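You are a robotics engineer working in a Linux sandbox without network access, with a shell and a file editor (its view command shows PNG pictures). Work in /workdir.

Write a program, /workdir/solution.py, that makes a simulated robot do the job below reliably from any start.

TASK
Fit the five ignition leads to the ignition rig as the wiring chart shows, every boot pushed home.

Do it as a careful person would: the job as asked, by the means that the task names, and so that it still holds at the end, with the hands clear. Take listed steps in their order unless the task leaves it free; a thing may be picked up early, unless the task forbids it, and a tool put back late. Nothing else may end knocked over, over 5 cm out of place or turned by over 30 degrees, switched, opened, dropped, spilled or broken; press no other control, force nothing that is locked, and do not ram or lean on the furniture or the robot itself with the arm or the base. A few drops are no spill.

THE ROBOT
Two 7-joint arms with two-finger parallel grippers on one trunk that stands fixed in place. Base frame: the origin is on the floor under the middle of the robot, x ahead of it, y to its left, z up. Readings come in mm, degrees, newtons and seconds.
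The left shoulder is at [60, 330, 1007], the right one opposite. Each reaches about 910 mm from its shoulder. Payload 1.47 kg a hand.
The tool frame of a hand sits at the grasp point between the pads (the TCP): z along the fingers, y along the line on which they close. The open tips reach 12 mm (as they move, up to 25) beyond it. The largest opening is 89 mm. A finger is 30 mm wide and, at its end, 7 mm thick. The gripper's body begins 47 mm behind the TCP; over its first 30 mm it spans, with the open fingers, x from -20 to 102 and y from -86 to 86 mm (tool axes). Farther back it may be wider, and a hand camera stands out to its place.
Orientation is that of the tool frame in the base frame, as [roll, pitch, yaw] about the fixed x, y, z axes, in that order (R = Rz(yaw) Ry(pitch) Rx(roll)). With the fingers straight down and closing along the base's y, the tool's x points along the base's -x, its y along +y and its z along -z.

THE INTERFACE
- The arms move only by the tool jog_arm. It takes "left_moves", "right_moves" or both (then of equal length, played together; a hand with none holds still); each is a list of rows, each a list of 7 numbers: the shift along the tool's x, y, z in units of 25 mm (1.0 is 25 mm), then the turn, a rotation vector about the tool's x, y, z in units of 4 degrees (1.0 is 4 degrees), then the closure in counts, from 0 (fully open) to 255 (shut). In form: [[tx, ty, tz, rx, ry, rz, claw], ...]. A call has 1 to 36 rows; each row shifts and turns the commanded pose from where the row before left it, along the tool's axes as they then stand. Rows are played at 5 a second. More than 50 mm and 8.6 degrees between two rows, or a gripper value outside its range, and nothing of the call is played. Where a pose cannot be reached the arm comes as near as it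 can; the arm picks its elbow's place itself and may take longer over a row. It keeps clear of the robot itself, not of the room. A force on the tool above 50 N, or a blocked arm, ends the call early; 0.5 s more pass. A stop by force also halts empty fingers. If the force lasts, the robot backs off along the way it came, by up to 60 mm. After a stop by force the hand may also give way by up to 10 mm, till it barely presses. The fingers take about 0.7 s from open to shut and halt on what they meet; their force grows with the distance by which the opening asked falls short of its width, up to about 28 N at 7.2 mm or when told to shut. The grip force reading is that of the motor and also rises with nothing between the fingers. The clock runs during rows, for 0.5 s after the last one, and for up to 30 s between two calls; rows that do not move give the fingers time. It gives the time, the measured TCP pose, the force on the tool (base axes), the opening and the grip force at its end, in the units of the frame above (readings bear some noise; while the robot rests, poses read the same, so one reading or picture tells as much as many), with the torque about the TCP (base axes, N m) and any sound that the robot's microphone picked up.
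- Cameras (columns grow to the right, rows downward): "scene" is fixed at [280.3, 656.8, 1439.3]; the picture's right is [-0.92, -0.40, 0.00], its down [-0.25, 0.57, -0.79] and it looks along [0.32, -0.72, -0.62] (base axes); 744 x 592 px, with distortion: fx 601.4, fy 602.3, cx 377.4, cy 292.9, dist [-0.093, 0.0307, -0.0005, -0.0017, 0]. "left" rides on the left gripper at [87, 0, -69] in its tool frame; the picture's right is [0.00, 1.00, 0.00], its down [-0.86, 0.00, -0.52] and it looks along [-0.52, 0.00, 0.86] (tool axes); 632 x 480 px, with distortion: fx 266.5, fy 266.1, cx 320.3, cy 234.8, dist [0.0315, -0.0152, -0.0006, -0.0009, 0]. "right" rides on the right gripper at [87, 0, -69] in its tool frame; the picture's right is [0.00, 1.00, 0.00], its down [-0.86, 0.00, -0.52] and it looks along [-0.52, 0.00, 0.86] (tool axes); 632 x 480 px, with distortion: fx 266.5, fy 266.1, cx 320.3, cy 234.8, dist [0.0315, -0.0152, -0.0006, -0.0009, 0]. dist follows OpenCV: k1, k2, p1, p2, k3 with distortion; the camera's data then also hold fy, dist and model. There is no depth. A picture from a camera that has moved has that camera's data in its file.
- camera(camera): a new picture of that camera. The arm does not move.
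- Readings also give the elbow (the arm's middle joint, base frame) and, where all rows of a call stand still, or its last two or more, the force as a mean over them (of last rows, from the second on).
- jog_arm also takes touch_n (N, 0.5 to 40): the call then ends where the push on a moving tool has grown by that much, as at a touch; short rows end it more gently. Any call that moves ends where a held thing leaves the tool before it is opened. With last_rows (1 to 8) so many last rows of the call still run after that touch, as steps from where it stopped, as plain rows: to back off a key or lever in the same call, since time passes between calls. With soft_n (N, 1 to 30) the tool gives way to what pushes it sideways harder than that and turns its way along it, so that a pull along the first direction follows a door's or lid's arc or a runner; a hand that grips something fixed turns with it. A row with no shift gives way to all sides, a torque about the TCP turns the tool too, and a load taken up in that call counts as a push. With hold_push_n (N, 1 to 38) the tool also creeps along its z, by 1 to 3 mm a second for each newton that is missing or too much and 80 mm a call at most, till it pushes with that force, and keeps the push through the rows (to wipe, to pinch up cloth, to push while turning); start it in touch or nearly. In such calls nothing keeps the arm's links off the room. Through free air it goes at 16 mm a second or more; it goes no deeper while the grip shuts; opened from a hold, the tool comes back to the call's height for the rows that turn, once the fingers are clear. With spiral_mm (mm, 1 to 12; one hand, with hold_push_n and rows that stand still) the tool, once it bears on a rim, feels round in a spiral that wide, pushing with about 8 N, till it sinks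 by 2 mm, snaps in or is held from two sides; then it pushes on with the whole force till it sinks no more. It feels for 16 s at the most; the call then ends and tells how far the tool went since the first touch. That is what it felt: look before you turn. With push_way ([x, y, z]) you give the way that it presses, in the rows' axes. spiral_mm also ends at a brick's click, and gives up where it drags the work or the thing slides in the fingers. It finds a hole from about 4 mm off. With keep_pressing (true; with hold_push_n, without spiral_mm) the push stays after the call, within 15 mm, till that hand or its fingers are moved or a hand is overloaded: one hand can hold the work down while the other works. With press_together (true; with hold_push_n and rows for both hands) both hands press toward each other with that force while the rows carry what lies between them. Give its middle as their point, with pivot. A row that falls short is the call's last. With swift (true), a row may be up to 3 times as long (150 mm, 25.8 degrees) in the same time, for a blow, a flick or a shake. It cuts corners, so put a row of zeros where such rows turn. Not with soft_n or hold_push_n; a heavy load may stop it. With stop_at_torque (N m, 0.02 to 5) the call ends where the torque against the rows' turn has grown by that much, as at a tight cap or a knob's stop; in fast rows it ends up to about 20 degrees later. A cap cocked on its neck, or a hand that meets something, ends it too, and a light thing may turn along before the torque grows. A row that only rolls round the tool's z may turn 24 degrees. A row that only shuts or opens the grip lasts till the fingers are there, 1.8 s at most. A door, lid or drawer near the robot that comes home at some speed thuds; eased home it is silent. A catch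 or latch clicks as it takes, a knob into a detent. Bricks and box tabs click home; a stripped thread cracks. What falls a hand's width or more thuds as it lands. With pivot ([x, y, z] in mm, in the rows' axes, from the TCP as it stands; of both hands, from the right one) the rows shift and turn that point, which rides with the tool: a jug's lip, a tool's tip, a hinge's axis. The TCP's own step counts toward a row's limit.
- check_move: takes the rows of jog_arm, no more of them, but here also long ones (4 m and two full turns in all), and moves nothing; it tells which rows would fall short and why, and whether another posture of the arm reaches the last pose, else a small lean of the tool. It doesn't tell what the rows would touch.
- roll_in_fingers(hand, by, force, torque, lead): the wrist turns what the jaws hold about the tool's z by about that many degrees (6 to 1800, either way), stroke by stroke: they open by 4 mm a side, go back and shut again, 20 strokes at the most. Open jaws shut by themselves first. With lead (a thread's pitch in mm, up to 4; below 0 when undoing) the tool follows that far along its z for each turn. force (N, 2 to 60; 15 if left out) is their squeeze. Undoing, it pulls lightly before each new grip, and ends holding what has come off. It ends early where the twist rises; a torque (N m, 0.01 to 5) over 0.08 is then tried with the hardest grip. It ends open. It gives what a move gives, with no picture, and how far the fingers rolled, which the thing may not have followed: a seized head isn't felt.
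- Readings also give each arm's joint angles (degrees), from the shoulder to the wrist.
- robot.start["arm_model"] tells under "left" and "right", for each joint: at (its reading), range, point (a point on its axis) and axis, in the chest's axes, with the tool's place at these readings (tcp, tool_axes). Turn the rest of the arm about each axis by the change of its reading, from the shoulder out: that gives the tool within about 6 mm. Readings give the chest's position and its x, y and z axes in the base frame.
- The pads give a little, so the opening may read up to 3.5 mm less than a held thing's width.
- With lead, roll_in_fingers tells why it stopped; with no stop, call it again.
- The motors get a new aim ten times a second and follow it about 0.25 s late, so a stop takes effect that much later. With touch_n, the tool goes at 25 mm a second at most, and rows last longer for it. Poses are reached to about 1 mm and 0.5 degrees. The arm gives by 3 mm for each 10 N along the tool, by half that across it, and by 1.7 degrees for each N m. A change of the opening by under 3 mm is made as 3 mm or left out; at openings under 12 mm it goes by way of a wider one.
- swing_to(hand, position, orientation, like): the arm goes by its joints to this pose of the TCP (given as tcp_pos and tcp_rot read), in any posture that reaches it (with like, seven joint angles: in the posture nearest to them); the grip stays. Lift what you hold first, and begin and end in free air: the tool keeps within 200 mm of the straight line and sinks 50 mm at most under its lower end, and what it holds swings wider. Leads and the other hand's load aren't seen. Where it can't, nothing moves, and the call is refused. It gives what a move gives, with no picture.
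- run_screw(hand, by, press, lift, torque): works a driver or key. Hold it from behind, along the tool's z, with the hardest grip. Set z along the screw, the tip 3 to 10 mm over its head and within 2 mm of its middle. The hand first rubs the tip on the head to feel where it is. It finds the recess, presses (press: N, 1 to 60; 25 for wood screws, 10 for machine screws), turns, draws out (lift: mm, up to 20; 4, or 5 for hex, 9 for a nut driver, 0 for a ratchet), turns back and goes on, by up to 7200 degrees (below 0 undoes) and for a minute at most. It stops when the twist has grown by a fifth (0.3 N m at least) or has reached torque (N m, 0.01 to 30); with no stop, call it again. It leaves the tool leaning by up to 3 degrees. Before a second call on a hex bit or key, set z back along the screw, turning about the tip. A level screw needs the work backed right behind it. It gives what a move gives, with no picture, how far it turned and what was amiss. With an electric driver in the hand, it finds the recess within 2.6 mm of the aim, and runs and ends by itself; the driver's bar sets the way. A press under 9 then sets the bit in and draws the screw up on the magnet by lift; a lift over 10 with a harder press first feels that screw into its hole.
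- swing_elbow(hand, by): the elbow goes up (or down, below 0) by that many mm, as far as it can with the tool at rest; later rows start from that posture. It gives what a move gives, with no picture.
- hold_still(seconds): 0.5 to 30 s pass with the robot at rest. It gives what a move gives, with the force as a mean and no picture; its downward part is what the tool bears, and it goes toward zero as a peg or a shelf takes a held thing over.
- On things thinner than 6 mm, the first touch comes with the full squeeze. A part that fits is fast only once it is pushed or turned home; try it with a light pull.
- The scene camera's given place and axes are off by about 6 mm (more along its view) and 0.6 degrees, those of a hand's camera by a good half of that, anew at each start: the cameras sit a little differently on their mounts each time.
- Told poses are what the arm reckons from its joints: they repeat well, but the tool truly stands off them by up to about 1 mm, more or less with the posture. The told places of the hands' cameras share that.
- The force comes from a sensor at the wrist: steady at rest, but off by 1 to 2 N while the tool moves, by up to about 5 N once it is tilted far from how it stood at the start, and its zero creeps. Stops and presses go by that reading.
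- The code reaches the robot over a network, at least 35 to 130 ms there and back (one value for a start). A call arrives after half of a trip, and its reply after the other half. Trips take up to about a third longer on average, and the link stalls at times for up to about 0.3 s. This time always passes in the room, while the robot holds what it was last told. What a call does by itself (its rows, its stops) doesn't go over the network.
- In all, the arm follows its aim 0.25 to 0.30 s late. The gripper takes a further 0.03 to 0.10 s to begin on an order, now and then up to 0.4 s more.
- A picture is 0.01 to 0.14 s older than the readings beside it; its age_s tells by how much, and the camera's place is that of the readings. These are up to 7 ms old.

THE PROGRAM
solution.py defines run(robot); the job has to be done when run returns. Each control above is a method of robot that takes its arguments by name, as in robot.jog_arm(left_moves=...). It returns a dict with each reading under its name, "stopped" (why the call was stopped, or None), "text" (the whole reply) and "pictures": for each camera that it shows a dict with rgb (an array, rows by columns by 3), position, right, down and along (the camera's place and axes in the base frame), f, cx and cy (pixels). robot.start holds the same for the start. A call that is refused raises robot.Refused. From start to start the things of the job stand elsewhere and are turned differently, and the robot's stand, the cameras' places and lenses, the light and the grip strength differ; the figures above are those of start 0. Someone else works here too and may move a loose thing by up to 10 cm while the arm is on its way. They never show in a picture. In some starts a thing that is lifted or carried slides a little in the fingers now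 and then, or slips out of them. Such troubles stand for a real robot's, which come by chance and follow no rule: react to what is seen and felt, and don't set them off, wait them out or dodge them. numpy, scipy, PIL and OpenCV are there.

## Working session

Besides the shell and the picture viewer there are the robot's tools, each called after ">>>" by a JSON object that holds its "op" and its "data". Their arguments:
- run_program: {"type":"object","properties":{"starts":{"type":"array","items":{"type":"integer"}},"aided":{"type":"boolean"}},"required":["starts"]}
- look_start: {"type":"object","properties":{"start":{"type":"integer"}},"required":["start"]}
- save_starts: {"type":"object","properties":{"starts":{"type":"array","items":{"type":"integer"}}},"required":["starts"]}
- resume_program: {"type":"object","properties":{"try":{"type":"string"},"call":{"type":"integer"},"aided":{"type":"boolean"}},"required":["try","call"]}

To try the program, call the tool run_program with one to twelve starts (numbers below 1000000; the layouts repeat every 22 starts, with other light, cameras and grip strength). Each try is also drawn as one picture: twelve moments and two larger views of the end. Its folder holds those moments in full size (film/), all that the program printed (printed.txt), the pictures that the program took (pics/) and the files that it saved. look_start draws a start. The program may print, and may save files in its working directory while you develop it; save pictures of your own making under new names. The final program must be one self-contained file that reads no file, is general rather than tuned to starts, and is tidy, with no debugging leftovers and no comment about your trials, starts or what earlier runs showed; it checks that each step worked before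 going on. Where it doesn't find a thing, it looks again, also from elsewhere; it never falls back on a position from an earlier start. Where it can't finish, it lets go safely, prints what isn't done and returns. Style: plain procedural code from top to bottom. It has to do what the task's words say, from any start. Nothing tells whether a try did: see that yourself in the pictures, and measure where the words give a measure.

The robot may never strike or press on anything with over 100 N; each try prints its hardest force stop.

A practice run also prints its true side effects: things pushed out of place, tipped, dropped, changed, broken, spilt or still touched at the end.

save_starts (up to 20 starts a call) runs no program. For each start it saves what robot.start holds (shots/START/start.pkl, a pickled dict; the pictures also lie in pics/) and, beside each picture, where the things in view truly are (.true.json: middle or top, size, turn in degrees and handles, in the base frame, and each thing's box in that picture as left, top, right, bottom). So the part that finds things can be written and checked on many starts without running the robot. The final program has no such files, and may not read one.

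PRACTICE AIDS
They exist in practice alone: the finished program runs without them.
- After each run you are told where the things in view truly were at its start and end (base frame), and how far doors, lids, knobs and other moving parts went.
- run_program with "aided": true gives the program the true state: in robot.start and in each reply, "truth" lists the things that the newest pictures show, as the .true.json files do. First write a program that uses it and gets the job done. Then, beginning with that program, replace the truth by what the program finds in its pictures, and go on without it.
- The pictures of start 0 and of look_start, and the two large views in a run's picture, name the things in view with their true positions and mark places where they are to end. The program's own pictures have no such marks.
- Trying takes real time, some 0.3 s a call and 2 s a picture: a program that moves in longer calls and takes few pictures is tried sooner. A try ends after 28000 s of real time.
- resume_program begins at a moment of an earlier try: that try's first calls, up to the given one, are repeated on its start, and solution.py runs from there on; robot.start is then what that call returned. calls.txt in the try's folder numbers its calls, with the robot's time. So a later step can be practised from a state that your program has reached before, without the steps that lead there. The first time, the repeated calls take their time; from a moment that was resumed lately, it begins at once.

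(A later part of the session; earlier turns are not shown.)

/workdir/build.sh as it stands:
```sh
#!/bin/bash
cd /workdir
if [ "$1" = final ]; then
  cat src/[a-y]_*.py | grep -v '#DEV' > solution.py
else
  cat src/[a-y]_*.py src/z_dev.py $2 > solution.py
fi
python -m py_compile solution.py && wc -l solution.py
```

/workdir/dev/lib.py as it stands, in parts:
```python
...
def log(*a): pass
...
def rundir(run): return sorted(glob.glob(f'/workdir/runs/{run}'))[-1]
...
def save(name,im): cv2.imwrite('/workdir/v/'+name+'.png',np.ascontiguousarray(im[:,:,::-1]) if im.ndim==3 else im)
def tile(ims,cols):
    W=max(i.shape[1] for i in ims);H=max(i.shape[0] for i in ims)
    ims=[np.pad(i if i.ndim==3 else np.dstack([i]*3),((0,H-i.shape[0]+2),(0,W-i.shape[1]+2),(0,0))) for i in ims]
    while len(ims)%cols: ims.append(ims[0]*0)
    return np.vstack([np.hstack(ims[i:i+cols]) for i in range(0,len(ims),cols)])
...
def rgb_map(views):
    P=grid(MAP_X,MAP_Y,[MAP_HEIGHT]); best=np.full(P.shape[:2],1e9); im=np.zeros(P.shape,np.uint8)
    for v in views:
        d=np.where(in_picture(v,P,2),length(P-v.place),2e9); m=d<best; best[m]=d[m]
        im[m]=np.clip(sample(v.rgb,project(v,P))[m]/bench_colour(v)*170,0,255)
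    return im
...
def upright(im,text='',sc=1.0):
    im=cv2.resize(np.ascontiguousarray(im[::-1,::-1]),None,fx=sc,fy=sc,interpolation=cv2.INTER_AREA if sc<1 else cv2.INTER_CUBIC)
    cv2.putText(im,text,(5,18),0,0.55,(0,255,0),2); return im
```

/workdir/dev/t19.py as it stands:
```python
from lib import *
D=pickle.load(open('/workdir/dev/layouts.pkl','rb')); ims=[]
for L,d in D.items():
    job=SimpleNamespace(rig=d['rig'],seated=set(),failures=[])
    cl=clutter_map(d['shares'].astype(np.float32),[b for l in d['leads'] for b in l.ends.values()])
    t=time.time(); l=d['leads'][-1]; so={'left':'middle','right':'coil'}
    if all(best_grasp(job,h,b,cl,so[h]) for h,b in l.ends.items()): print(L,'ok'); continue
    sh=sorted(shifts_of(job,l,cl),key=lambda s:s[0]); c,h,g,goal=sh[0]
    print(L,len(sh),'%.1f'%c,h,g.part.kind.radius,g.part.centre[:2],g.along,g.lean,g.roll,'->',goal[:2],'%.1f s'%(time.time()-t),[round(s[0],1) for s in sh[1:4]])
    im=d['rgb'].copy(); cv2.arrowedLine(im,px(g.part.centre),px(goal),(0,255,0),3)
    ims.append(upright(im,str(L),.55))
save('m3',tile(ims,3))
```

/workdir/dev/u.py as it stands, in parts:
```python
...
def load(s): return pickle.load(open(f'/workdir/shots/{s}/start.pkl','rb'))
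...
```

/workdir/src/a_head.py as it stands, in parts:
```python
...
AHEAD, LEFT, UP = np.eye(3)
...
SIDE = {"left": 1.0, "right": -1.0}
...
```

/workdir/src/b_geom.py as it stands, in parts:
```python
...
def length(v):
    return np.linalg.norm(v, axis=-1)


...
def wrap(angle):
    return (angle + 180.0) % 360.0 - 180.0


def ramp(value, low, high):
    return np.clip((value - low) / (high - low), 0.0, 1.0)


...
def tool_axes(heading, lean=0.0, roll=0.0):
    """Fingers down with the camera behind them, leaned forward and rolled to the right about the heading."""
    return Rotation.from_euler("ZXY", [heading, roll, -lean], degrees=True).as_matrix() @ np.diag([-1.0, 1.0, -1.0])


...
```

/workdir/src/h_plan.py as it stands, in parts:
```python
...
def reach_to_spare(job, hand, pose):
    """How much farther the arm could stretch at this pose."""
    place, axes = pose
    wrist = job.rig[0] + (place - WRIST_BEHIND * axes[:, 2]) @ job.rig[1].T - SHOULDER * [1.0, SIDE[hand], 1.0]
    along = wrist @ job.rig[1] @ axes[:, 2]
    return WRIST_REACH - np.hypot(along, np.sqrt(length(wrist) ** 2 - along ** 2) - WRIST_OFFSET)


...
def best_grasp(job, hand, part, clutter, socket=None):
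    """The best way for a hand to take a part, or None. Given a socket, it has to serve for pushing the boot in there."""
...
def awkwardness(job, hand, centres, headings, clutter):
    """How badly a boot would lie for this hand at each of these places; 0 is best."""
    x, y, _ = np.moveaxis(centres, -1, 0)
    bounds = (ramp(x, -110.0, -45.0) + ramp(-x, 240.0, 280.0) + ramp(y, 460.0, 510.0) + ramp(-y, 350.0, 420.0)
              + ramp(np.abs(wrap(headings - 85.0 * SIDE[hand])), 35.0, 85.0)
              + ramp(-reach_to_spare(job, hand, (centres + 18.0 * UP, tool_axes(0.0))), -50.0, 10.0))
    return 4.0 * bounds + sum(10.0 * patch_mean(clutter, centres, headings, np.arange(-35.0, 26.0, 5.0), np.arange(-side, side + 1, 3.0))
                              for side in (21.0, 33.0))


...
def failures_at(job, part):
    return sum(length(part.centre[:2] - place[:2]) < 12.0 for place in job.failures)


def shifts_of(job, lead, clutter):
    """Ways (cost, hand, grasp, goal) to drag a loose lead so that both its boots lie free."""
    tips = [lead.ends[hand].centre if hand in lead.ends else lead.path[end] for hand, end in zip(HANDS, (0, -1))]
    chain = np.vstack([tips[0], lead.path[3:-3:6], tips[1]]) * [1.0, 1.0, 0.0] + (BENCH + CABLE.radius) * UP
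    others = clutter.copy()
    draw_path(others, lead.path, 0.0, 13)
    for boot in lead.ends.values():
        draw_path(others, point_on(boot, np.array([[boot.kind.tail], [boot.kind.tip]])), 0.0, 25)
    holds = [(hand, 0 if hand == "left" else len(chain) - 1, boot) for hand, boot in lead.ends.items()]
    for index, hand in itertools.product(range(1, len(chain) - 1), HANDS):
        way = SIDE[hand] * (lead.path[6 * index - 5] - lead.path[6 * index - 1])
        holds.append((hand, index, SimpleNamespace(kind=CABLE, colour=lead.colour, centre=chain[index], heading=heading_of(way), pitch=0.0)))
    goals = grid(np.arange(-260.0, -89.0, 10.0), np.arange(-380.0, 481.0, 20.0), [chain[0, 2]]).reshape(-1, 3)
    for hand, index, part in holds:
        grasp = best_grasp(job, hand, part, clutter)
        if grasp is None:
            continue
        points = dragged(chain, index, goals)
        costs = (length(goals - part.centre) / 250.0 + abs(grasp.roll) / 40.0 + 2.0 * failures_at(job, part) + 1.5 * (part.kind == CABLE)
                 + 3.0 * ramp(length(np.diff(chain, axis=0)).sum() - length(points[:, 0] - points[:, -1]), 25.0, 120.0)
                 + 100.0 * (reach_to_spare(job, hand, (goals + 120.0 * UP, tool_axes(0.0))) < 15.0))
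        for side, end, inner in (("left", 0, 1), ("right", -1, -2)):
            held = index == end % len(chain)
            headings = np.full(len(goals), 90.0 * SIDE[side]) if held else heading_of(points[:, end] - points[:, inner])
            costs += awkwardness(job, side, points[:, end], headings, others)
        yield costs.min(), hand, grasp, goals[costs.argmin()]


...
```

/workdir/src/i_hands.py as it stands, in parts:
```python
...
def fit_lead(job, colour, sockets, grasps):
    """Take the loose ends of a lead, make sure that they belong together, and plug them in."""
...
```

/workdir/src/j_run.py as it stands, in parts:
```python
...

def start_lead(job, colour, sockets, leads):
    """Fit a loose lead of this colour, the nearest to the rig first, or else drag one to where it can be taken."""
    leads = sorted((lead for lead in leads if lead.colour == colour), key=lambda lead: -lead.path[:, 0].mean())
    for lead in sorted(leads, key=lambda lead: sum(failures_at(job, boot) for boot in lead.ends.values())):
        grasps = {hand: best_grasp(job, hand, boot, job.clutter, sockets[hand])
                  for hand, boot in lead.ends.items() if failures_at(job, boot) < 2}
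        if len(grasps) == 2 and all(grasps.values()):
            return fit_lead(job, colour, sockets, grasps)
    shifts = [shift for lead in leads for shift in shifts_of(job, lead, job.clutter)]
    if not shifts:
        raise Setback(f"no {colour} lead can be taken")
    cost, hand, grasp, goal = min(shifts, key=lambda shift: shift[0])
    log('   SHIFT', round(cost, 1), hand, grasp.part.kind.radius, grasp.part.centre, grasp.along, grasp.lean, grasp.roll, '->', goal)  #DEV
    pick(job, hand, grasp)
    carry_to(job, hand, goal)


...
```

View /workdir/v/m3.png

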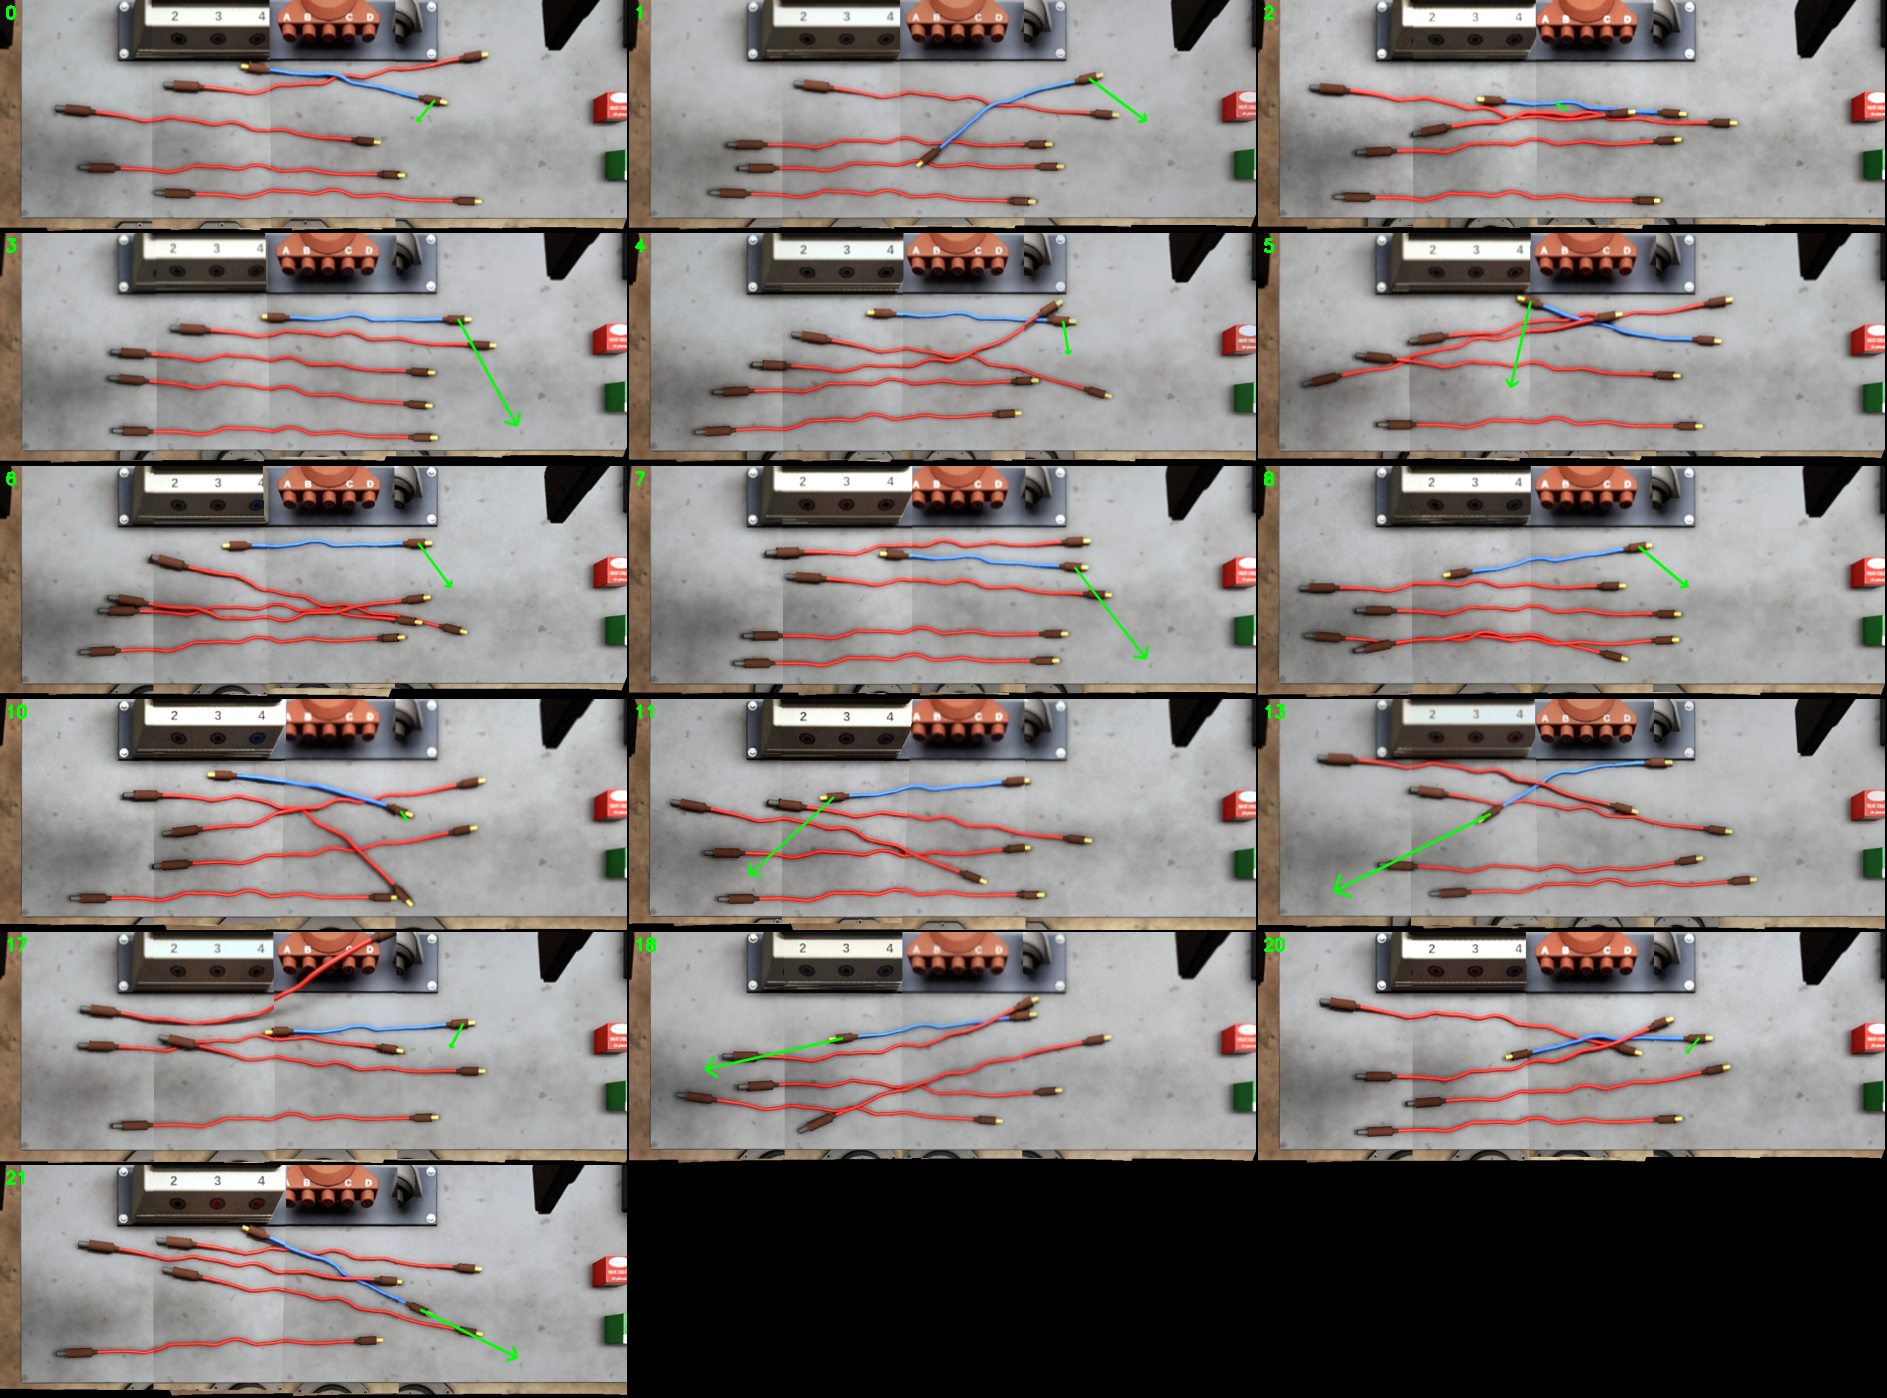

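```bash
cd /workdir && python - <<'EOF'
p='/workdir/src/h_plan.py'
s=open(p).read()
a=s.index("    bounds = (ramp"); b=s.index("    return 4.0 * bounds")
s=s[:a]+'''    bounds = (ramp(x, -90.0, -10.0) + ramp(-x, 240.0, 280.0) + ramp(y, 460.0, 510.0) + ramp(-y, 350.0, 420.0)
              + ramp(np.abs(wrap(headings - 85.0 * SIDE[hand])), 35.0, 85.0)
              + ramp(-reach_to_spare(job, hand, (centres + 18.0 * UP, tool_axes(0.0))), -40.0, 80.0))
'''+s[b:]
s=s.replace('''def shifts_of(job, lead, clutter):
    """Ways (cost, hand, grasp, goal) to drag a loose lead so that both its boots lie free."""''','''def shifts_of(job, lead, ready, clutter):
    """Ways (cost, hand, grasp, goal) to drag a loose lead so that both its boots lie free, not only those that are ready."""''')
s=s.replace('''            costs += awkwardness(job, side, points[:, end], headings, others)
''','''            costs += np.where(length(points[:, end] - chain[end]) < (8.0 if side in ready else 30.0), 0.0 if side in ready else 9.0,
                              awkwardness(job, side, points[:, end], headings, others) + (0.0 if held else 1.0))
''')
open(p,'w').write(s)
p='/workdir/src/j_run.py'
s=open(p).read()
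a=s.index("def start_lead"); b=s.index("    if not shifts:")
s=s[:a]+'''def start_lead(job, colour, sockets, leads):
    """Fit a loose lead of this colour, the nearest to the rig first, or else drag one to where it can be taken."""
    shifts = []
    for lead in sorted((lead for lead in leads if lead.colour == colour), key=lambda lead: -lead.path[:, 0].mean()):
        grasps = {hand: best_grasp(job, hand, boot, job.clutter, sockets[hand]) for hand, boot in lead.ends.items()}
        ready = {hand: grasp for hand, grasp in grasps.items() if grasp and not failures_at(job, grasp.part)}
        if len(ready) == 2:
            return fit_lead(job, colour, sockets, ready)
        shifts += shifts_of(job, lead, ready, job.clutter)
'''+s[b:]
open(p,'w').write(s)
EOF
wc -l src/*; ./build.sh dev && cd dev && sed -i 's/shifts_of(job,l,cl)/shifts_of(job,l,[h for h,b in l.ends.items() if best_grasp(job,h,b,cl,so[h])],cl)/; s/\[round(s\[0\],1) for/[round(float(s[0]),1) for/' t19.py && python t19.py
```

```text
   60 src/a_head.py
  115 src/b_geom.py
   90 src/c_rig.py
   36 src/d_chart.py
  164 src/e_leads.py
  116 src/f_move.py
   66 src/g_setup.py
  151 src/h_plan.py
  208 src/i_hands.py
  101 src/j_run.py
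   72 src/z_dev.py
 1179 total
1179 solution.py
0 1 8.0 right 8.0 [ -74. -190.] -10.0 0.0 0.0 -> [ -90. -220.] 0.1 s []
1 5 2.1 right 8.0 [ -34. -238.] -10.0 0.0 0.0 -> [-120. -340.] 0.3 s [5.2, 5.2, 5.3]
2 4 10.1 left 3.5 [-77.55 129.17] 0.0 0.0 0.0 -> [-230.  -60.] 0.3 s [10.1, 11.4, 11.4]
3 2 4.0 left 8.0 [-44. 102.] -10.0 0.0 -20.0 -> [-110.   60.] 0.2 s [4.7]
4 2 3.7 right 8.0 [ -52. -190.] -1.0 0.0 0.0 -> [ -90. -220.] 0.2 s [4.6]
5 8 2.7 left 8.0 [-16. 104.] -10.0 0.0 -28.0 -> [-100.   60.] 0.5 s [3.7, 6.3, 6.3]
6 2 4.7 right 8.0 [ -32. -162.] -10.0 0.0 28.0 -> [ -90. -180.] 0.3 s [4.8]
7 7 3.0 right 8.0 [ -76. -212.] -10.0 0.0 0.0 -> [-240. -340.] 0.4 s [7.1, 7.1, 7.1]
8 7 3.0 right 8.0 [-38. -94.] -10.0 0.0 20.0 -> [-100. -180.] 0.5 s [10.3, 10.3, 10.6]
9 ok
10 2 3.8 right 8.0 [ -96. -130.] -10.0 0.0 0.0 -> [-180. -240.] 0.2 s [4.6]
11 3 0.9 right 8.0 [ -40. -108.] -10.0 0.0 20.0 -> [ -90. -100.] 0.3 s [3.4, 5.2]
12 ok
13 1 3.0 left 8.0 [-100.  178.] 8.0 0.0 0.0 -> [-230.  460.] 0.2 s []
14 ok
15 ok
16 ok
17 6 4.1 right 8.0 [ -58. -242.] -10.0 0.0 0.0 -> [-130. -340.] 0.4 s [5.7, 5.7, 5.8]
18 7 3.8 left 8.0 [-84. 212.] -10.0 0.0 0.0 -> [-90. 460.] 0.4 s [5.5, 5.5, 5.5]
19 ok
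20 4 3.5 right 8.0 [ -84. -202.] -10.0 0.0 0.0 -> [ -90. -240.] 0.2 s [5.4, 5.6, 5.6]
21 2 4.1 right 8.0 [-154. -166.] -10.0 0.0 0.0 -> [-240. -340.] 0.2 s [7.9]
```

>>> {"op": "run_program", "data": {"starts": [53,56,47,48,57,65], "aided": true}}

```text
start 53: the program ran to its end; ended at 1559 s after 858 calls; force stops 0; side effects: ignition lead b on the floor; picture: runs/014_start53/film.png
truly, at the start (base frame, mm): plug lead middle [374.0, 72.0, 744.0]; long boot middle [382.0, 345.0, 748.0], turned -2.0 degrees; short boot middle [361.0, -192.0, 747.0], turned -2.0 degrees; plug lead middle [416.0, 49.0, 744.0]; long boot middle [424.0, 323.0, 748.0], turned -2.0 degrees; short boot middle [402.0, -214.0, 747.0], turned -2.0 degrees; plug lead middle [468.0, 140.0, 744.0]; long boot middle [481.0, 413.0, 748.0], turned -3.0 degrees; short boot middle [450.0, -123.0, 747.0], turned -3.0 degrees; plug lead middle [538.0, -64.0, 748.0]; long boot middle [505.0, 208.0, 748.0], turned 8.0 degrees; short boot middle [546.0, -327.0, 749.0], turned -179.0 degrees; coil lead middle [549.0, -5.0, 745.0]; short boot middle [577.0, 160.0, 747.0], turned -8.0 degrees; short boot middle [494.0, -164.0, 748.0], turned 156.0 degrees
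truly, at the end (base frame, mm): plug lead middle [282.0, 356.0, 8.0]; long boot middle [162.0, 178.0, 55.0], turned -156.0 degrees; plug lead middle [470.0, 60.0, 769.0]; long boot middle [606.0, 140.0, 798.0], turned -88.0 degrees; short boot middle [610.0, -35.0, 798.0], turned 94.0 degrees; plug lead middle [471.0, -8.0, 772.0]; long boot middle [607.0, 80.0, 798.0], turned -89.0 degrees; short boot middle [610.0, -95.0, 798.0], turned 92.0 degrees; plug lead middle [493.0, 122.0, 776.0]; long boot middle [528.0, 386.0, 749.0], turned 4.0 degrees; short boot middle [506.0, -112.0, 780.0], turned -146.0 degrees; coil lead middle [522.0, -132.0, 784.0]; short boot middle [610.0, -65.0, 797.0], turned -89.0 degrees; short boot middle [610.0, -205.0, 798.0], turned -94.0 degrees; box of valve collets middle [530.0, -570.0, 756.0], turned -90.0 degrees; box of hose clips middle [430.0, -600.0, 760.0], turned -90.0 degrees
24 steps; missing ['1', '2', 'A', 'D'] ['the lead slipped out of the right hand', 'the lead does not lie free', 'the boot did not go into socket D', 'the lead does not lie free', 'a finger came down on something', 'a boot is no longer where it was seen', 'a boot is no longer where it was seen', 'a boot is no longer where it was seen']

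start 56: the program ran to its end; ended at 1352 s after 757 calls; force stops 0; side effects: ignition lead a is still touched; picture: runs/014_start56/film.png
truly, at the start (base frame, mm): plug lead middle [448.0, 185.0, 746.0]; long boot middle [435.0, 459.0, 748.0], turned 0.0 degrees; short boot middle [493.0, -73.0, 754.0], turned 19.0 degrees; plug lead middle [449.0, 97.0, 744.0]; long boot middle [470.0, 370.0, 748.0], turned -4.0 degrees; short boot middle [425.0, -166.0, 747.0], turned -3.0 degrees; plug lead middle [501.0, 51.0, 744.0]; long boot middle [522.0, 324.0, 748.0], turned -5.0 degrees; short boot middle [476.0, -212.0, 747.0], turned -5.0 degrees; plug lead middle [625.0, 52.0, 744.0]; long boot middle [603.0, 325.0, 748.0], turned 4.0 degrees; short boot middle [641.0, -211.0, 747.0], turned 4.0 degrees; coil lead middle [581.0, -35.0, 744.0]; short boot middle [593.0, 133.0, 747.0], turned -5.0 degrees; short boot middle [565.0, -203.0, 747.0], turned -5.0 degrees
truly, at the end (base frame, mm): plug lead middle [459.0, 201.0, 750.0]; long boot middle [442.0, 469.0, 748.0], turned 176.0 degrees; short boot middle [552.0, -41.0, 747.0], turned -150.0 degrees; plug lead middle [520.0, 149.0, 772.0]; short boot middle [660.0, 65.0, 798.0], turned 93.0 degrees; plug lead middle [520.0, 91.0, 771.0]; short boot middle [660.0, 5.0, 798.0], turned 93.0 degrees; plug lead middle [520.0, 222.0, 746.0]; long boot middle [505.0, 496.0, 748.0], turned 0.0 degrees; short boot middle [543.0, -37.0, 762.0], turned -1.0 degrees; coil lead middle [572.0, -33.0, 784.0]; short boot middle [660.0, 35.0, 798.0], turned -89.0 degrees; short boot middle [660.0, -105.0, 798.0], turned 92.0 degrees; box of valve collets middle [580.0, -470.0, 756.0],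 turned -90.0 degrees; box of hose clips middle [480.0, -500.0, 760.0], turned -90.0 degrees
24 steps; missing ['1', '2', 'A', 'D'] ['the lead slipped out of the right hand', 'the lead does not lie free', 'the lead does not lie free', 'the lead does not lie free', 'a boot is no longer where it was seen', 'a boot is no longer where it was seen', 'a boot is no longer where it was seen', 'a boot is no longer where it was seen', 'a boot is no longer where it was seen', 'a boot is no longer where it was seen', 'a boot is no longer where it was seen', 'a boot is no longer where it was seen']

start 47: the program ran to its end; ended at 954 s after 489 calls; force stops 49, the hardest at 170 N; side effects: pressed on the robot itself with the arm or base; picture: runs/014_start47/film.png
truly, at the start (base frame, mm): plug lead middle [316.0, 24.0, 744.0]; long boot middle [319.0, 298.0, 748.0], turned -1.0 degrees; short boot middle [307.0, -239.0, 747.0], turned -1.0 degrees; plug lead middle [491.0, -82.0, 744.0]; long boot middle [502.0, 192.0, 748.0], turned -3.0 degrees; short boot middle [474.0, -345.0, 747.0], turned -3.0 degrees; plug lead middle [392.0, 32.0, 744.0]; long boot middle [413.0, 305.0, 748.0], turned -5.0 degrees; short boot middle [366.0, -231.0, 747.0], turned -5.0 degrees; plug lead middle [445.0, 28.0, 744.0]; long boot middle [460.0, 301.0, 748.0], turned -4.0 degrees; short boot middle [425.0, -235.0, 747.0], turned -4.0 degrees; coil lead middle [524.0, -132.0, 744.0]; short boot middle [525.0, 36.0, 747.0], turned -1.0 degrees; short boot middle [520.0, -301.0, 747.0], turned -1.0 degrees
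truly, at the end (base frame, mm): plug lead middle [316.0, 24.0, 744.0]; long boot middle [319.0, 298.0, 748.0], turned -1.0 degrees; short boot middle [307.0, -239.0, 747.0], turned -1.0 degrees; plug lead middle [491.0, -82.0, 744.0]; long boot middle [502.0, 192.0, 748.0], turned -3.0 degrees; short boot middle [474.0, -345.0, 747.0], turned -3.0 degrees; plug lead middle [391.0, 32.0, 744.0]; long boot middle [413.0, 305.0, 748.0], turned -5.0 degrees; short boot middle [365.0, -231.0, 747.0], turned -5.0 degrees; plug lead middle [445.0, 28.0, 744.0]; long boot middle [460.0, 301.0, 748.0], turned -4.0 degrees; short boot middle [425.0, -235.0, 747.0], turned -3.0 degrees; coil lead middle [368.0, -465.0, 747.0]; short boot middle [390.0, -298.0, 747.0], turned 179.0 degrees; short boot middle [329.0, -629.0, 747.0], turned -19.0 degrees; box of valve collets middle [480.0, -570.0, 756.0], turned -90.0 degrees
24 steps; missing ['1', '2', '3', '4', 'A', 'B', 'C', 'D', 'coil', 'middle'] ['the lead does not lie free', 'an arm fell short of its goal', 'an arm fell short of its goal', 'an arm fell short of its goal', 'a boot is no longer where it was seen', 'a boot is no longer where it was seen', 'an arm fell short of its goal', 'stopped in row 4 (left hand): the force ', 'stopped in row 5 (left hand): the force ', 'stopped in row 4 (left hand): the force ', 'stopped in row 4 (left hand): the force ', 'an arm fell short of its goal', 'an arm fell short of its goal']

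start 48: the program ran to its end; ended at 1478 s after 854 calls; force stops 0; side effects: none; picture: runs/014_start48/film.png
truly, at the start (base frame, mm): plug lead middle [338.0, 107.0, 744.0]; long boot middle [319.0, 381.0, 748.0], turned 3.0 degrees; short boot middle [351.0, -156.0, 747.0], turned 3.0 degrees; plug lead middle [448.0, -65.0, 744.0]; long boot middle [489.0, 206.0, 748.0], turned -9.0 degrees; short boot middle [388.0, -321.0, 747.0], turned -17.0 degrees; plug lead middle [403.0, 75.0, 744.0]; long boot middle [391.0, 348.0, 748.0], turned 2.0 degrees; short boot middle [410.0, -189.0, 747.0], turned 2.0 degrees; plug lead middle [455.0, 8.0, 747.0]; long boot middle [438.0, 279.0, 748.0], turned -2.0 degrees; short boot middle [541.0, -235.0, 749.0], turned 24.0 degrees; coil lead middle [527.0, -88.0, 744.0]; short boot middle [533.0, 80.0, 747.0], turned -3.0 degrees; short boot middle [518.0, -257.0, 748.0], turned -2.0 degrees
truly, at the end (base frame, mm): plug lead middle [418.0, 50.0, 778.0]; long boot middle [556.0, 140.0, 798.0], turned -91.0 degrees; short boot middle [560.0, -35.0, 798.0], turned 92.0 degrees; plug lead middle [419.0, -9.0, 776.0]; long boot middle [557.0, 80.0, 798.0], turned -89.0 degrees; short boot middle [560.0, -95.0, 799.0], turned 86.0 degrees; plug lead middle [361.0, 76.0, 744.0]; long boot middle [390.0, 346.0, 748.0], turned -13.0 degrees; short boot middle [400.0, -181.0, 747.0], turned 21.0 degrees; plug lead middle [372.0, 95.0, 749.0]; long boot middle [428.0, 358.0, 748.0], turned -23.0 degrees; short boot middle [407.0, -159.0, 748.0], turned 16.0 degrees; coil lead middle [470.0, -132.0, 789.0]; short boot middle [560.0, -65.0, 798.0], turned -91.0 degrees; short boot middle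 [560.0, -205.0, 798.0], turned 88.0 degrees; box of valve collets middle [480.0, -570.0, 756.0], turned -90.0 degrees
24 steps; missing ['1', '2', 'A', 'D'] ['an arm fell short of its goal', 'a finger came down on something', 'the boot did not go into socket middle', 'a finger came down on something', 'a finger came down on something', 'a finger came down on something', 'a finger came down on something', 'a finger came down on something', 'a finger came down on something', 'a finger came down on something', 'a finger came down on something', 'a finger came down on something', 'a finger came down on something', 'a finger came down on something', 'a finger came down on something', 'the lead does not lie free']

start 57: the program ran to its end; ended at 1598 s after 866 calls; force stops 1, the hardest at 50 N; side effects: ignition lead a is still touched; picture: runs/014_start57/film.png
truly, at the start (base frame, mm): plug lead middle [340.0, 14.0, 744.0]; long boot middle [326.0, 288.0, 748.0], turned 3.0 degrees; short boot middle [349.0, -249.0, 747.0], turned 5.0 degrees; plug lead middle [371.0, 109.0, 744.0]; long boot middle [375.0, 383.0, 748.0], turned -3.0 degrees; short boot middle [386.0, -153.0, 747.0], turned 9.0 degrees; plug lead middle [537.0, 222.0, 746.0]; long boot middle [568.0, 493.0, 748.0], turned -3.0 degrees; short boot middle [478.0, -35.0, 748.0], turned -19.0 degrees; plug lead middle [476.0, 55.0, 744.0]; long boot middle [509.0, 327.0, 748.0], turned -7.0 degrees; short boot middle [439.0, -206.0, 747.0], turned -7.0 degrees; coil lead middle [537.0, 67.0, 745.0]; short boot middle [466.0, 216.0, 749.0], turned 29.0 degrees; short boot middle [562.0, -98.0, 747.0], turned 1.0 degrees
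truly, at the end (base frame, mm): plug lead middle [441.0, 138.0, 783.0]; long boot middle [557.0, 299.0, 798.0], turned -88.0 degrees; short boot middle [560.0, -25.0, 798.0], turned 89.0 degrees; plug lead middle [420.0, 97.0, 769.0]; short boot middle [560.0, 4.0, 798.0], turned 94.0 degrees; plug lead middle [397.0, -3.0, 766.0]; long boot middle [344.0, -124.0, 750.0], turned -165.0 degrees; plug lead middle [420.0, 136.0, 771.0]; long boot middle [556.0, 240.0, 798.0], turned -88.0 degrees; short boot middle [560.0, 65.0, 798.0], turned 94.0 degrees; coil lead middle [472.0, -35.0, 784.0]; short boot middle [559.0, 35.0, 797.0], turned 90.0 degrees; short boot middle [560.0, -105.0, 798.0], turned 89.0 degrees; box of valve collets middle [480.0, -470.0, 756.0], turned -90.0 degrees; box of hose clips middle [380.0, -500.0, 760.0], turned -90.0 degrees
24 steps; missing ['1', 'A'] ['stopped in row 11 (left hand): the force', 'a finger came down on something', 'a finger came down on something', 'the lead does not lie free', 'the lead does not lie free']

start 65: the program ran to its end; ended at 1118 s after 559 calls; force stops 4, the hardest at 76 N; side effects: none; picture: runs/014_start65/film.png
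truly, at the start (base frame, mm): plug lead middle [480.0, -14.0, 744.0]; long boot middle [532.0, 255.0, 748.0], turned -12.0 degrees; short boot middle [425.0, -272.0, 747.0], turned -12.0 degrees; plug lead middle [402.0, 174.0, 744.0]; long boot middle [388.0, 448.0, 748.0], turned 2.0 degrees; short boot middle [409.0, -90.0, 747.0], turned 2.0 degrees; plug lead middle [565.0, -7.0, 744.0]; long boot middle [587.0, 266.0, 748.0], turned -6.0 degrees; short boot middle [540.0, -269.0, 747.0], turned -5.0 degrees; plug lead middle [546.0, 136.0, 745.0]; long boot middle [581.0, 408.0, 748.0], turned -8.0 degrees; short boot middle [517.0, -126.0, 748.0], turned -13.0 degrees; coil lead middle [537.0, -30.0, 746.0]; short boot middle [606.0, 123.0, 748.0], turned -35.0 degrees; short boot middle [465.0, -182.0, 747.0], turned -25.0 degrees
truly, at the end (base frame, mm): plug lead middle [477.0, -14.0, 744.0]; long boot middle [532.0, 255.0, 748.0], turned -11.0 degrees; short boot middle [425.0, -272.0, 747.0], turned -8.0 degrees; plug lead middle [402.0, 174.0, 744.0]; long boot middle [388.0, 448.0, 748.0], turned 2.0 degrees; short boot middle [409.0, -90.0, 747.0], turned 2.0 degrees; plug lead middle [548.0, -8.0, 744.0]; long boot middle [588.0, 262.0, 748.0], turned -15.0 degrees; short boot middle [541.0, -272.0, 747.0], turned 0.0 degrees; plug lead middle [524.0, 58.0, 748.0]; long boot middle [581.0, 324.0, 748.0], turned 164.0 degrees; short boot middle [517.0, -205.0, 747.0], turned 1.0 degrees; coil lead middle [379.0, -400.0, 748.0]; short boot middle [374.0, -231.0, 748.0], turned -175.0 degrees; short boot middle [385.0, -569.0, 747.0], turned 1.0 degrees; box of valve collets middle [530.0, -520.0, 756.0], turned -90.0 degrees
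24 steps; missing ['1', '2', '3', '4', 'A', 'B', 'C', 'D', 'coil', 'middle'] ['an arm fell short of its goal', 'an arm fell short of its goal', 'an arm fell short of its goal', 'an arm fell short of its goal', 'an arm fell short of its goal', 'an arm fell short of its goal', 'an arm fell short of its goal', 'an arm fell short of its goal', 'an arm fell short of its goal']
```

```bash
cd /workdir && cat > dev/sumlog.sh <<'EOF'
#!/bin/bash
# usage: sumlog run
grep -E "^STEP|SETBACK|SHIFT|INSERT|MISSED|TAUT|UNPLUG|REFUSED" /workdir/runs/$1/log.txt | sed -E "s/\{'left': //; s/'right': //" | cut -c1-${2:-130}
EOF
chmod +x dev/sumlog.sh; cat > dev/surveys.py <<'EOF'
from lib import *
run=sys.argv[1]; want=[int(a) for a in sys.argv[2:]]
fs=[f for f in sorted(glob.glob(rundir(run)+'/snap*.pkl')) if 'survey' in pickle.load(open(f,'rb'))['tag']]
ims=[]
for k in range(len(fs)//4):
    if want and k not in want: continue
    vs=[lib_ld(f)['view'] for f in fs[4*k:4*k+4]]
    ims.append(upright(rgb_map(vs),'step %d'%k,0.55))
save('m1',tile(ims,3))
EOF
echo "lib_ld=_ld" >> dev/lib.py
dev/sumlog.sh 014_start47 | head -30; echo; dev/sumlog.sh 014_start65 | head -24; grep -m12 -E "reach|short" runs/014_start47/log.txt | cut -c1-330
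```

```text
STEP blue 'middle', 'coil'} 0
   SHIFT 4.2 left 8.0 [-44.  102.  -51.2] -10.0 0.0 -20.0 -> [-110.    60.   -55.7]
STEP blue 'middle', 'coil'} 0
   SHIFT 3.3 right 8.0 [ -56.  -272.   -51.2] -10.0 0.0 0.0 -> [-130.  -340.   -55.7]
STEP blue 'middle', 'coil'} 0
SETBACK the lead does not lie free
STEP blue 'middle', 'coil'} 0
   SHIFT 3.3 right 8.0 [-130.  -338.   -51.2] -10.0 0.0 0.0 -> [-210.  -340.   -55.7]
STEP blue 'middle', 'coil'} 0
   SHIFT 2.7 right 8.0 [-210.  -342.   -51.2] -10.0 0.0 0.0 -> [-150.  -360.   -55.7]
STEP blue 'middle', 'coil'} 0
   SHIFT 4.4 right 8.0 [-148.  -362.   -51.2] -10.0 0.0 0.0 -> [-230.  -360.   -55.7]
STEP blue 'middle', 'coil'} 0
   SHIFT 3.9 right 3.5 [-225.2 -287.6  -55.7] 0.0 0.0 0.0 -> [-220.  -320.   -55.7]
STEP blue 'middle', 'coil'} 0
   SHIFT 5.1 left 3.5 [-173.6 -111.6  -55.7] 0.0 0.0 0.0 -> [-190.  -140.   -55.7]
STEP blue 'middle', 'coil'} 0
   SHIFT 5.1 right 3.5 [-206.8 -319.1  -55.7] 0.0 0.0 0.0 -> [-240.  -340.   -55.7]
STEP blue 'middle', 'coil'} 0
SETBACK an arm fell short of its goal
STEP blue 'middle', 'coil'} 0
   SHIFT 2.7 left 8.0 [-194.  -120.   -51.2] -10.0 0.0 0.0 -> [-220.  -140.   -55.7]
SETBACK an arm fell short of its goal
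STEP blue 'middle', 'coil'} 0
   SHIFT 3.7 right 3.5 [-227.7 -235.7  -55.7] 0.0 0.0 0.0 -> [-250.  -260.   -55.7]
STEP blue 'middle', 'coil'} 0
   SHIFT 4.8 right 3.5 [-249.1 -216.9  -55.7] 0.0 0.0 0.0 -> [-210.  -300.   -55.7]
STEP blue 'middle', 'coil'} 0
   SHIFT 2.7 left 8.0 [-214.  -218.   -51.2] -10.0 0.0 0.0 -> [-210.    80.   -55.7]
SETBACK an arm fell short of its goal

STEP blue 'middle', 'coil'} 0
   SHIFT 4.1 right 8.0 [-154.  -168.   -51.2] -10.0 0.0 0.0 -> [-230.  -340.   -55.7]
STEP blue 'middle', 'coil'} 0
   SHIFT 3.3 right 8.0 [-234.  -344.   -51.2] -10.0 0.0 0.0 -> [-160.  -360.   -55.7]
STEP blue 'middle', 'coil'} 0
   SHIFT 6.2 right 3.5 [-142.1 -111.7  -55.7] 0.0 0.0 0.0 -> [-150.  -280.   -55.7]
STEP blue 'middle', 'coil'} 0
   SHIFT 5.3 right 3.5 [-119.  -251.   -55.7] 0.0 0.0 0.0 -> [-170.  -300.   -55.7]
STEP blue 'middle', 'coil'} 0
   SHIFT 11.8 right 3.5 [-166.2 -296.4  -55.7] 0.0 0.0 0.0 -> [-120.  -100.   -55.7]
STEP blue 'middle', 'coil'} 0
   SHIFT 3.9 right 8.0 [-148.  -354.   -51.2] -10.0 0.0 0.0 -> [-240.  -340.   -55.7]
STEP blue 'middle', 'coil'} 0
   SHIFT 3.7 right 8.0 [-246.  -344.   -51.2] -10.0 0.0 0.0 -> [-130.  -360.   -55.7]
STEP blue 'middle', 'coil'} 0
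   SHIFT 4.1 right 8.0 [-128.  -364.   -51.2] -10.0 0.0 0.0 -> [-210.  -360.   -55.7]
STEP blue 'middle', 'coil'} 0
   SHIFT 5.6 right 8.0 [-212.  -362.   -51.2] -10.0 0.0 0.0 -> [ -90.  -360.   -55.7]
STEP blue 'middle', 'coil'} 0
   SHIFT 3.0 right 8.0 [ -90.  -362.   -51.2] -10.0 0.0 0.0 -> [-170.  -360.   -55.7]
STEP blue 'middle', 'coil'} 0
   SHIFT 6.0 right 8.0 [-172.  -362.   -51.2] -10.0 0.0 0.0 -> [-240.  -380.   -55.7]
STEP blue 'middle', 'coil'} 0
   SHIFT 5.2 right 3.5 [-225.7 -313.7  -55.7] 0.0 0.0 0.0 -> [-250.  -340.   -55.7]
  #245 517.3 aim_at_boot L [-136.5 -121.6   83.7] [68.4 -8.5 24.9] F [-0.8  1.3 -4.2] w 88.5 J [ 47  72  -2  19  21 108 -60]  ['left hand out of reach, approached as far as the arm can: row 15 (row 15: the arm is stretched; short by 18.0 mm and 2.0 degrees)']
  #247 520.1 hover L [-147.2 -120.5   76.6] [69.6 -7.  19.9] F [ 0.5  0.2 -1.1] w 88.5 J [ 53  52  -9  55  22  89 -66]  ['left hand out of reach, approached as far as the arm can: row 2 (row 2: the arm would meet the other arm; short by 8.0 mm and 2.0 degrees)']
SETBACK an arm fell short of its goal
  #258 544.1 aim_at_boot L [-137.2 -129.8   83.1] [67.5 -9.5 23.5] F [ 1.3  2.4 -3.8] w 88.5 J [ 48  72  -4  17  23 108 -61]  ['left hand out of reach, approached as far as the arm can: row 15 (row 15: the arm is stretched; short by 18.0 mm and 2.0 degrees)']
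  #260 546.8 hover L [-143.  -125.7   84.2] [67.9 -8.1 24.3] F [-0.8  0.7 -3.4] w 88.5 J [ 52  65 -16  31  31 104 -65]  ['left hand out of reach, approached as far as the arm can: row 1 (row 1: the arm would meet the other arm; short by 5.0 mm and 2.0 degrees)']
SETBACK an arm fell short of its goal
  #317 668.2 aim_at_boot L [-136.1 -166.3   89.3] [ 86.  -13.4  22.9] F [ 0.2 -1.   0. ] w 88.5 J [ 55  56 -16  49  38  87 -53] row 18 (left hand): the force on the tool passed its limit at 66 N (the reading ['left hand out of reach, approached as far as the arm can: row 17 (row 17: the arm is stretched; short by 37.0 mm and 5.0
  #319 670.9 hover L [-136.8 -166.7   87.5] [ 86.9 -12.3  22.1] F [4.7 0.7 0.9] w 88.5 J [ 56  55 -17  50  38  86 -52]  ['left hand out of reach, approached as far as the arm can: row 2 (row 2: the arm would meet the other arm; short by 24.0 mm and 6.0 degrees)', 'stops so far: 1, the hardest at 66 N']
SETBACK an arm fell short of its goal
  #328 680.5 survey R [-143.6 -126.7  192.7] [-0.3 -9.5  3.4] F [-2.1 -5.8  2.1] w 87.9 J [ -10  -10   25  122   10   76 -168]  ['right hand out of reach, approached as far as the arm can: row 2 (row 2: the arm would meet the other arm; short by 6.0 mm and 1.0 degrees)', 'stops so far: 7, the hardest at 80 N']
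  #332 687.5 aim_at_boot L [-146.7  -77.1   98.9] [78.9 -0.2 30.1] F [ 3.9 11.  -5.7] w 88.5 J [ 50  57 -12  43  26 106 -59]  ['left hand out of reach, approached as far as the arm can: row 3 (row 3: the arm would meet the other arm; short by 36.0 mm and 5.0 degrees)', 'stops so far: 8, the hardest at 80 N']
  #342 699.1 survey R [-159.7  -73.4  212.9] [ 7.4 -7.2  5.4] F [-1.   0.6  0.3] w 88.8 J [   7  -11   16  120   10   76 -168]  ['right hand out of reach, approached as far as the arm can: row 2 (row 2: the arm would meet the other arm; short by 19.0 mm and 5.0 degrees)', 'stops so far: 14, the hardest at 80 N']
```

```bash
cd /workdir && dev/sumlog.sh 014_start56 | head -60; cd dev; python surveys.py 014_start56 0 1 2 3 4 5 6 7 8 9 10 11 14 18 24
```

```text
STEP blue 'middle', 'coil'} 0
   TAUT blue 272.1 277.9 [-0.8 -2.6  0.1]
   INSERT coil 0.0 [ 1.4 -0.5 -0.6] [-2.3  1.4 -3. ]
   INSERT middle 0.0 [-0.  -0.1 -0.8] [-2.6 -0.6 -3.3]
STEP red '4', 'C'} 0
   TAUT red 461.6 470.3 [ 0.3 -3.3 -0.4]
SETBACK the lead slipped out of the right hand
STEP red '4', 'C'} 0
   TAUT red 462.1 470.1 [-0.4 -2.8  0.1]
   MISSED C 0.0
   INSERT C -3.0 [ 1.3 -0.9 -1.9] [-3.5  2.9 -3.3]
   MISSED 4 0.0
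   INSERT 4 -3.0 [ 0.8  0.5 -2.6] [-3.  -1.3 -5.9]
STEP red '3', 'B'} 0
   TAUT red 461.1 469.0 [-0.  -2.7  0. ]
   INSERT B 0.0 [ 0.8 -0.8 -0.3] [-3.5  3.8 -4.5]
   INSERT 3 0.0 [1.4 0.3 0.2] [-3.3 -1.1 -5.9]
STEP red '2', 'D'} 0
   SHIFT 1.3 right 8.0 [ -30.  -172.   -51.2] 8.0 0.0 28.0 -> [ -90.  -160.   -55.7]
STEP red '2', 'D'} 0
   SHIFT 0.8 right 8.0 [ -36.  -168.   -51.2] 8.0 0.0 20.0 -> [ -90.  -160.   -55.7]
SETBACK the lead does not lie free
STEP red '2', 'D'} 0
   SHIFT 2.8 right 8.0 [ -36.  -168.   -51.2] 8.0 0.0 20.0 -> [ -90.  -160.   -55.7]
SETBACK the lead does not lie free
STEP red '2', 'D'} 0
   SHIFT 3.2 left 9.0 [-118.   360.   -50.2] -11.0 0.0 0.0 -> [-170.   440.   -55.7]
STEP red '2', 'D'} 0
SETBACK the lead does not lie free
STEP red '2', 'D'} 0
   SHIFT 3.6 right 8.0 [-58.  -82.  -51.2] -10.0 0.0 10.0 -> [ -90.  -160.   -55.7]
STEP red '2', 'D'} 0
   SHIFT 0.7 right 8.0 [-100.  -150.   -51.2] -1.0 0.0 10.0 -> [-160.  -140.   -55.7]
SETBACK a boot is no longer where it was seen
STEP red '2', 'D'} 0
   SHIFT 2.7 right 8.0 [-100.  -150.   -51.2] -1.0 0.0 10.0 -> [-160.  -140.   -55.7]
SETBACK a boot is no longer where it was seen
STEP red '2', 'D'} 0
   SHIFT 2.7 left 9.0 [-160.   370.   -50.2] -11.0 0.0 0.0 -> [-180.   400.   -55.7]
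STEP red '2', 'D'} 0
   SHIFT 0.3 right 8.0 [-110.  -138.   -51.2] -1.0 0.0 0.0 -> [-160.  -140.   -55.7]
SETBACK a boot is no longer where it was seen
STEP red '2', 'D'} 0
   SHIFT 2.3 right 8.0 [-110.  -136.   -51.2] -1.0 0.0 0.0 -> [-170.  -120.   -55.7]
SETBACK a boot is no longer where it was seen
STEP red '2', 'D'} 0
   SHIFT 3.9 left 9.0 [-180.   384.   -50.2] -11.0 0.0 0.0 -> [-170.   420.   -55.7]
STEP red '2', 'D'} 0
SETBACK a boot is no longer where it was seen
STEP red '2', 'D'} 0
   SHIFT 2.1 right 8.0 [-124.  -138.   -51.2] -10.0 0.0 0.0 -> [-160.  -140.   -55.7]
SETBACK a boot is no longer where it was seen
STEP red '2', 'D'} 0
   SHIFT 3.5 left 9.0 [-168.   386.   -50.2] -11.0 0.0 0.0 -> [-170.   420.   -55.7]
STEP red '2', 'D'} 0
SETBACK a boot is no longer where it was seen
STEP red '2', 'D'} 0
   SHIFT 2.2 right 8.0 [-128.  -126.   -51.2] 8.0 0.0 0.0 -> [-160.  -120.   -55.7]
SETBACK a boot is no longer where it was seen
STEP red '2', 'D'} 0
```

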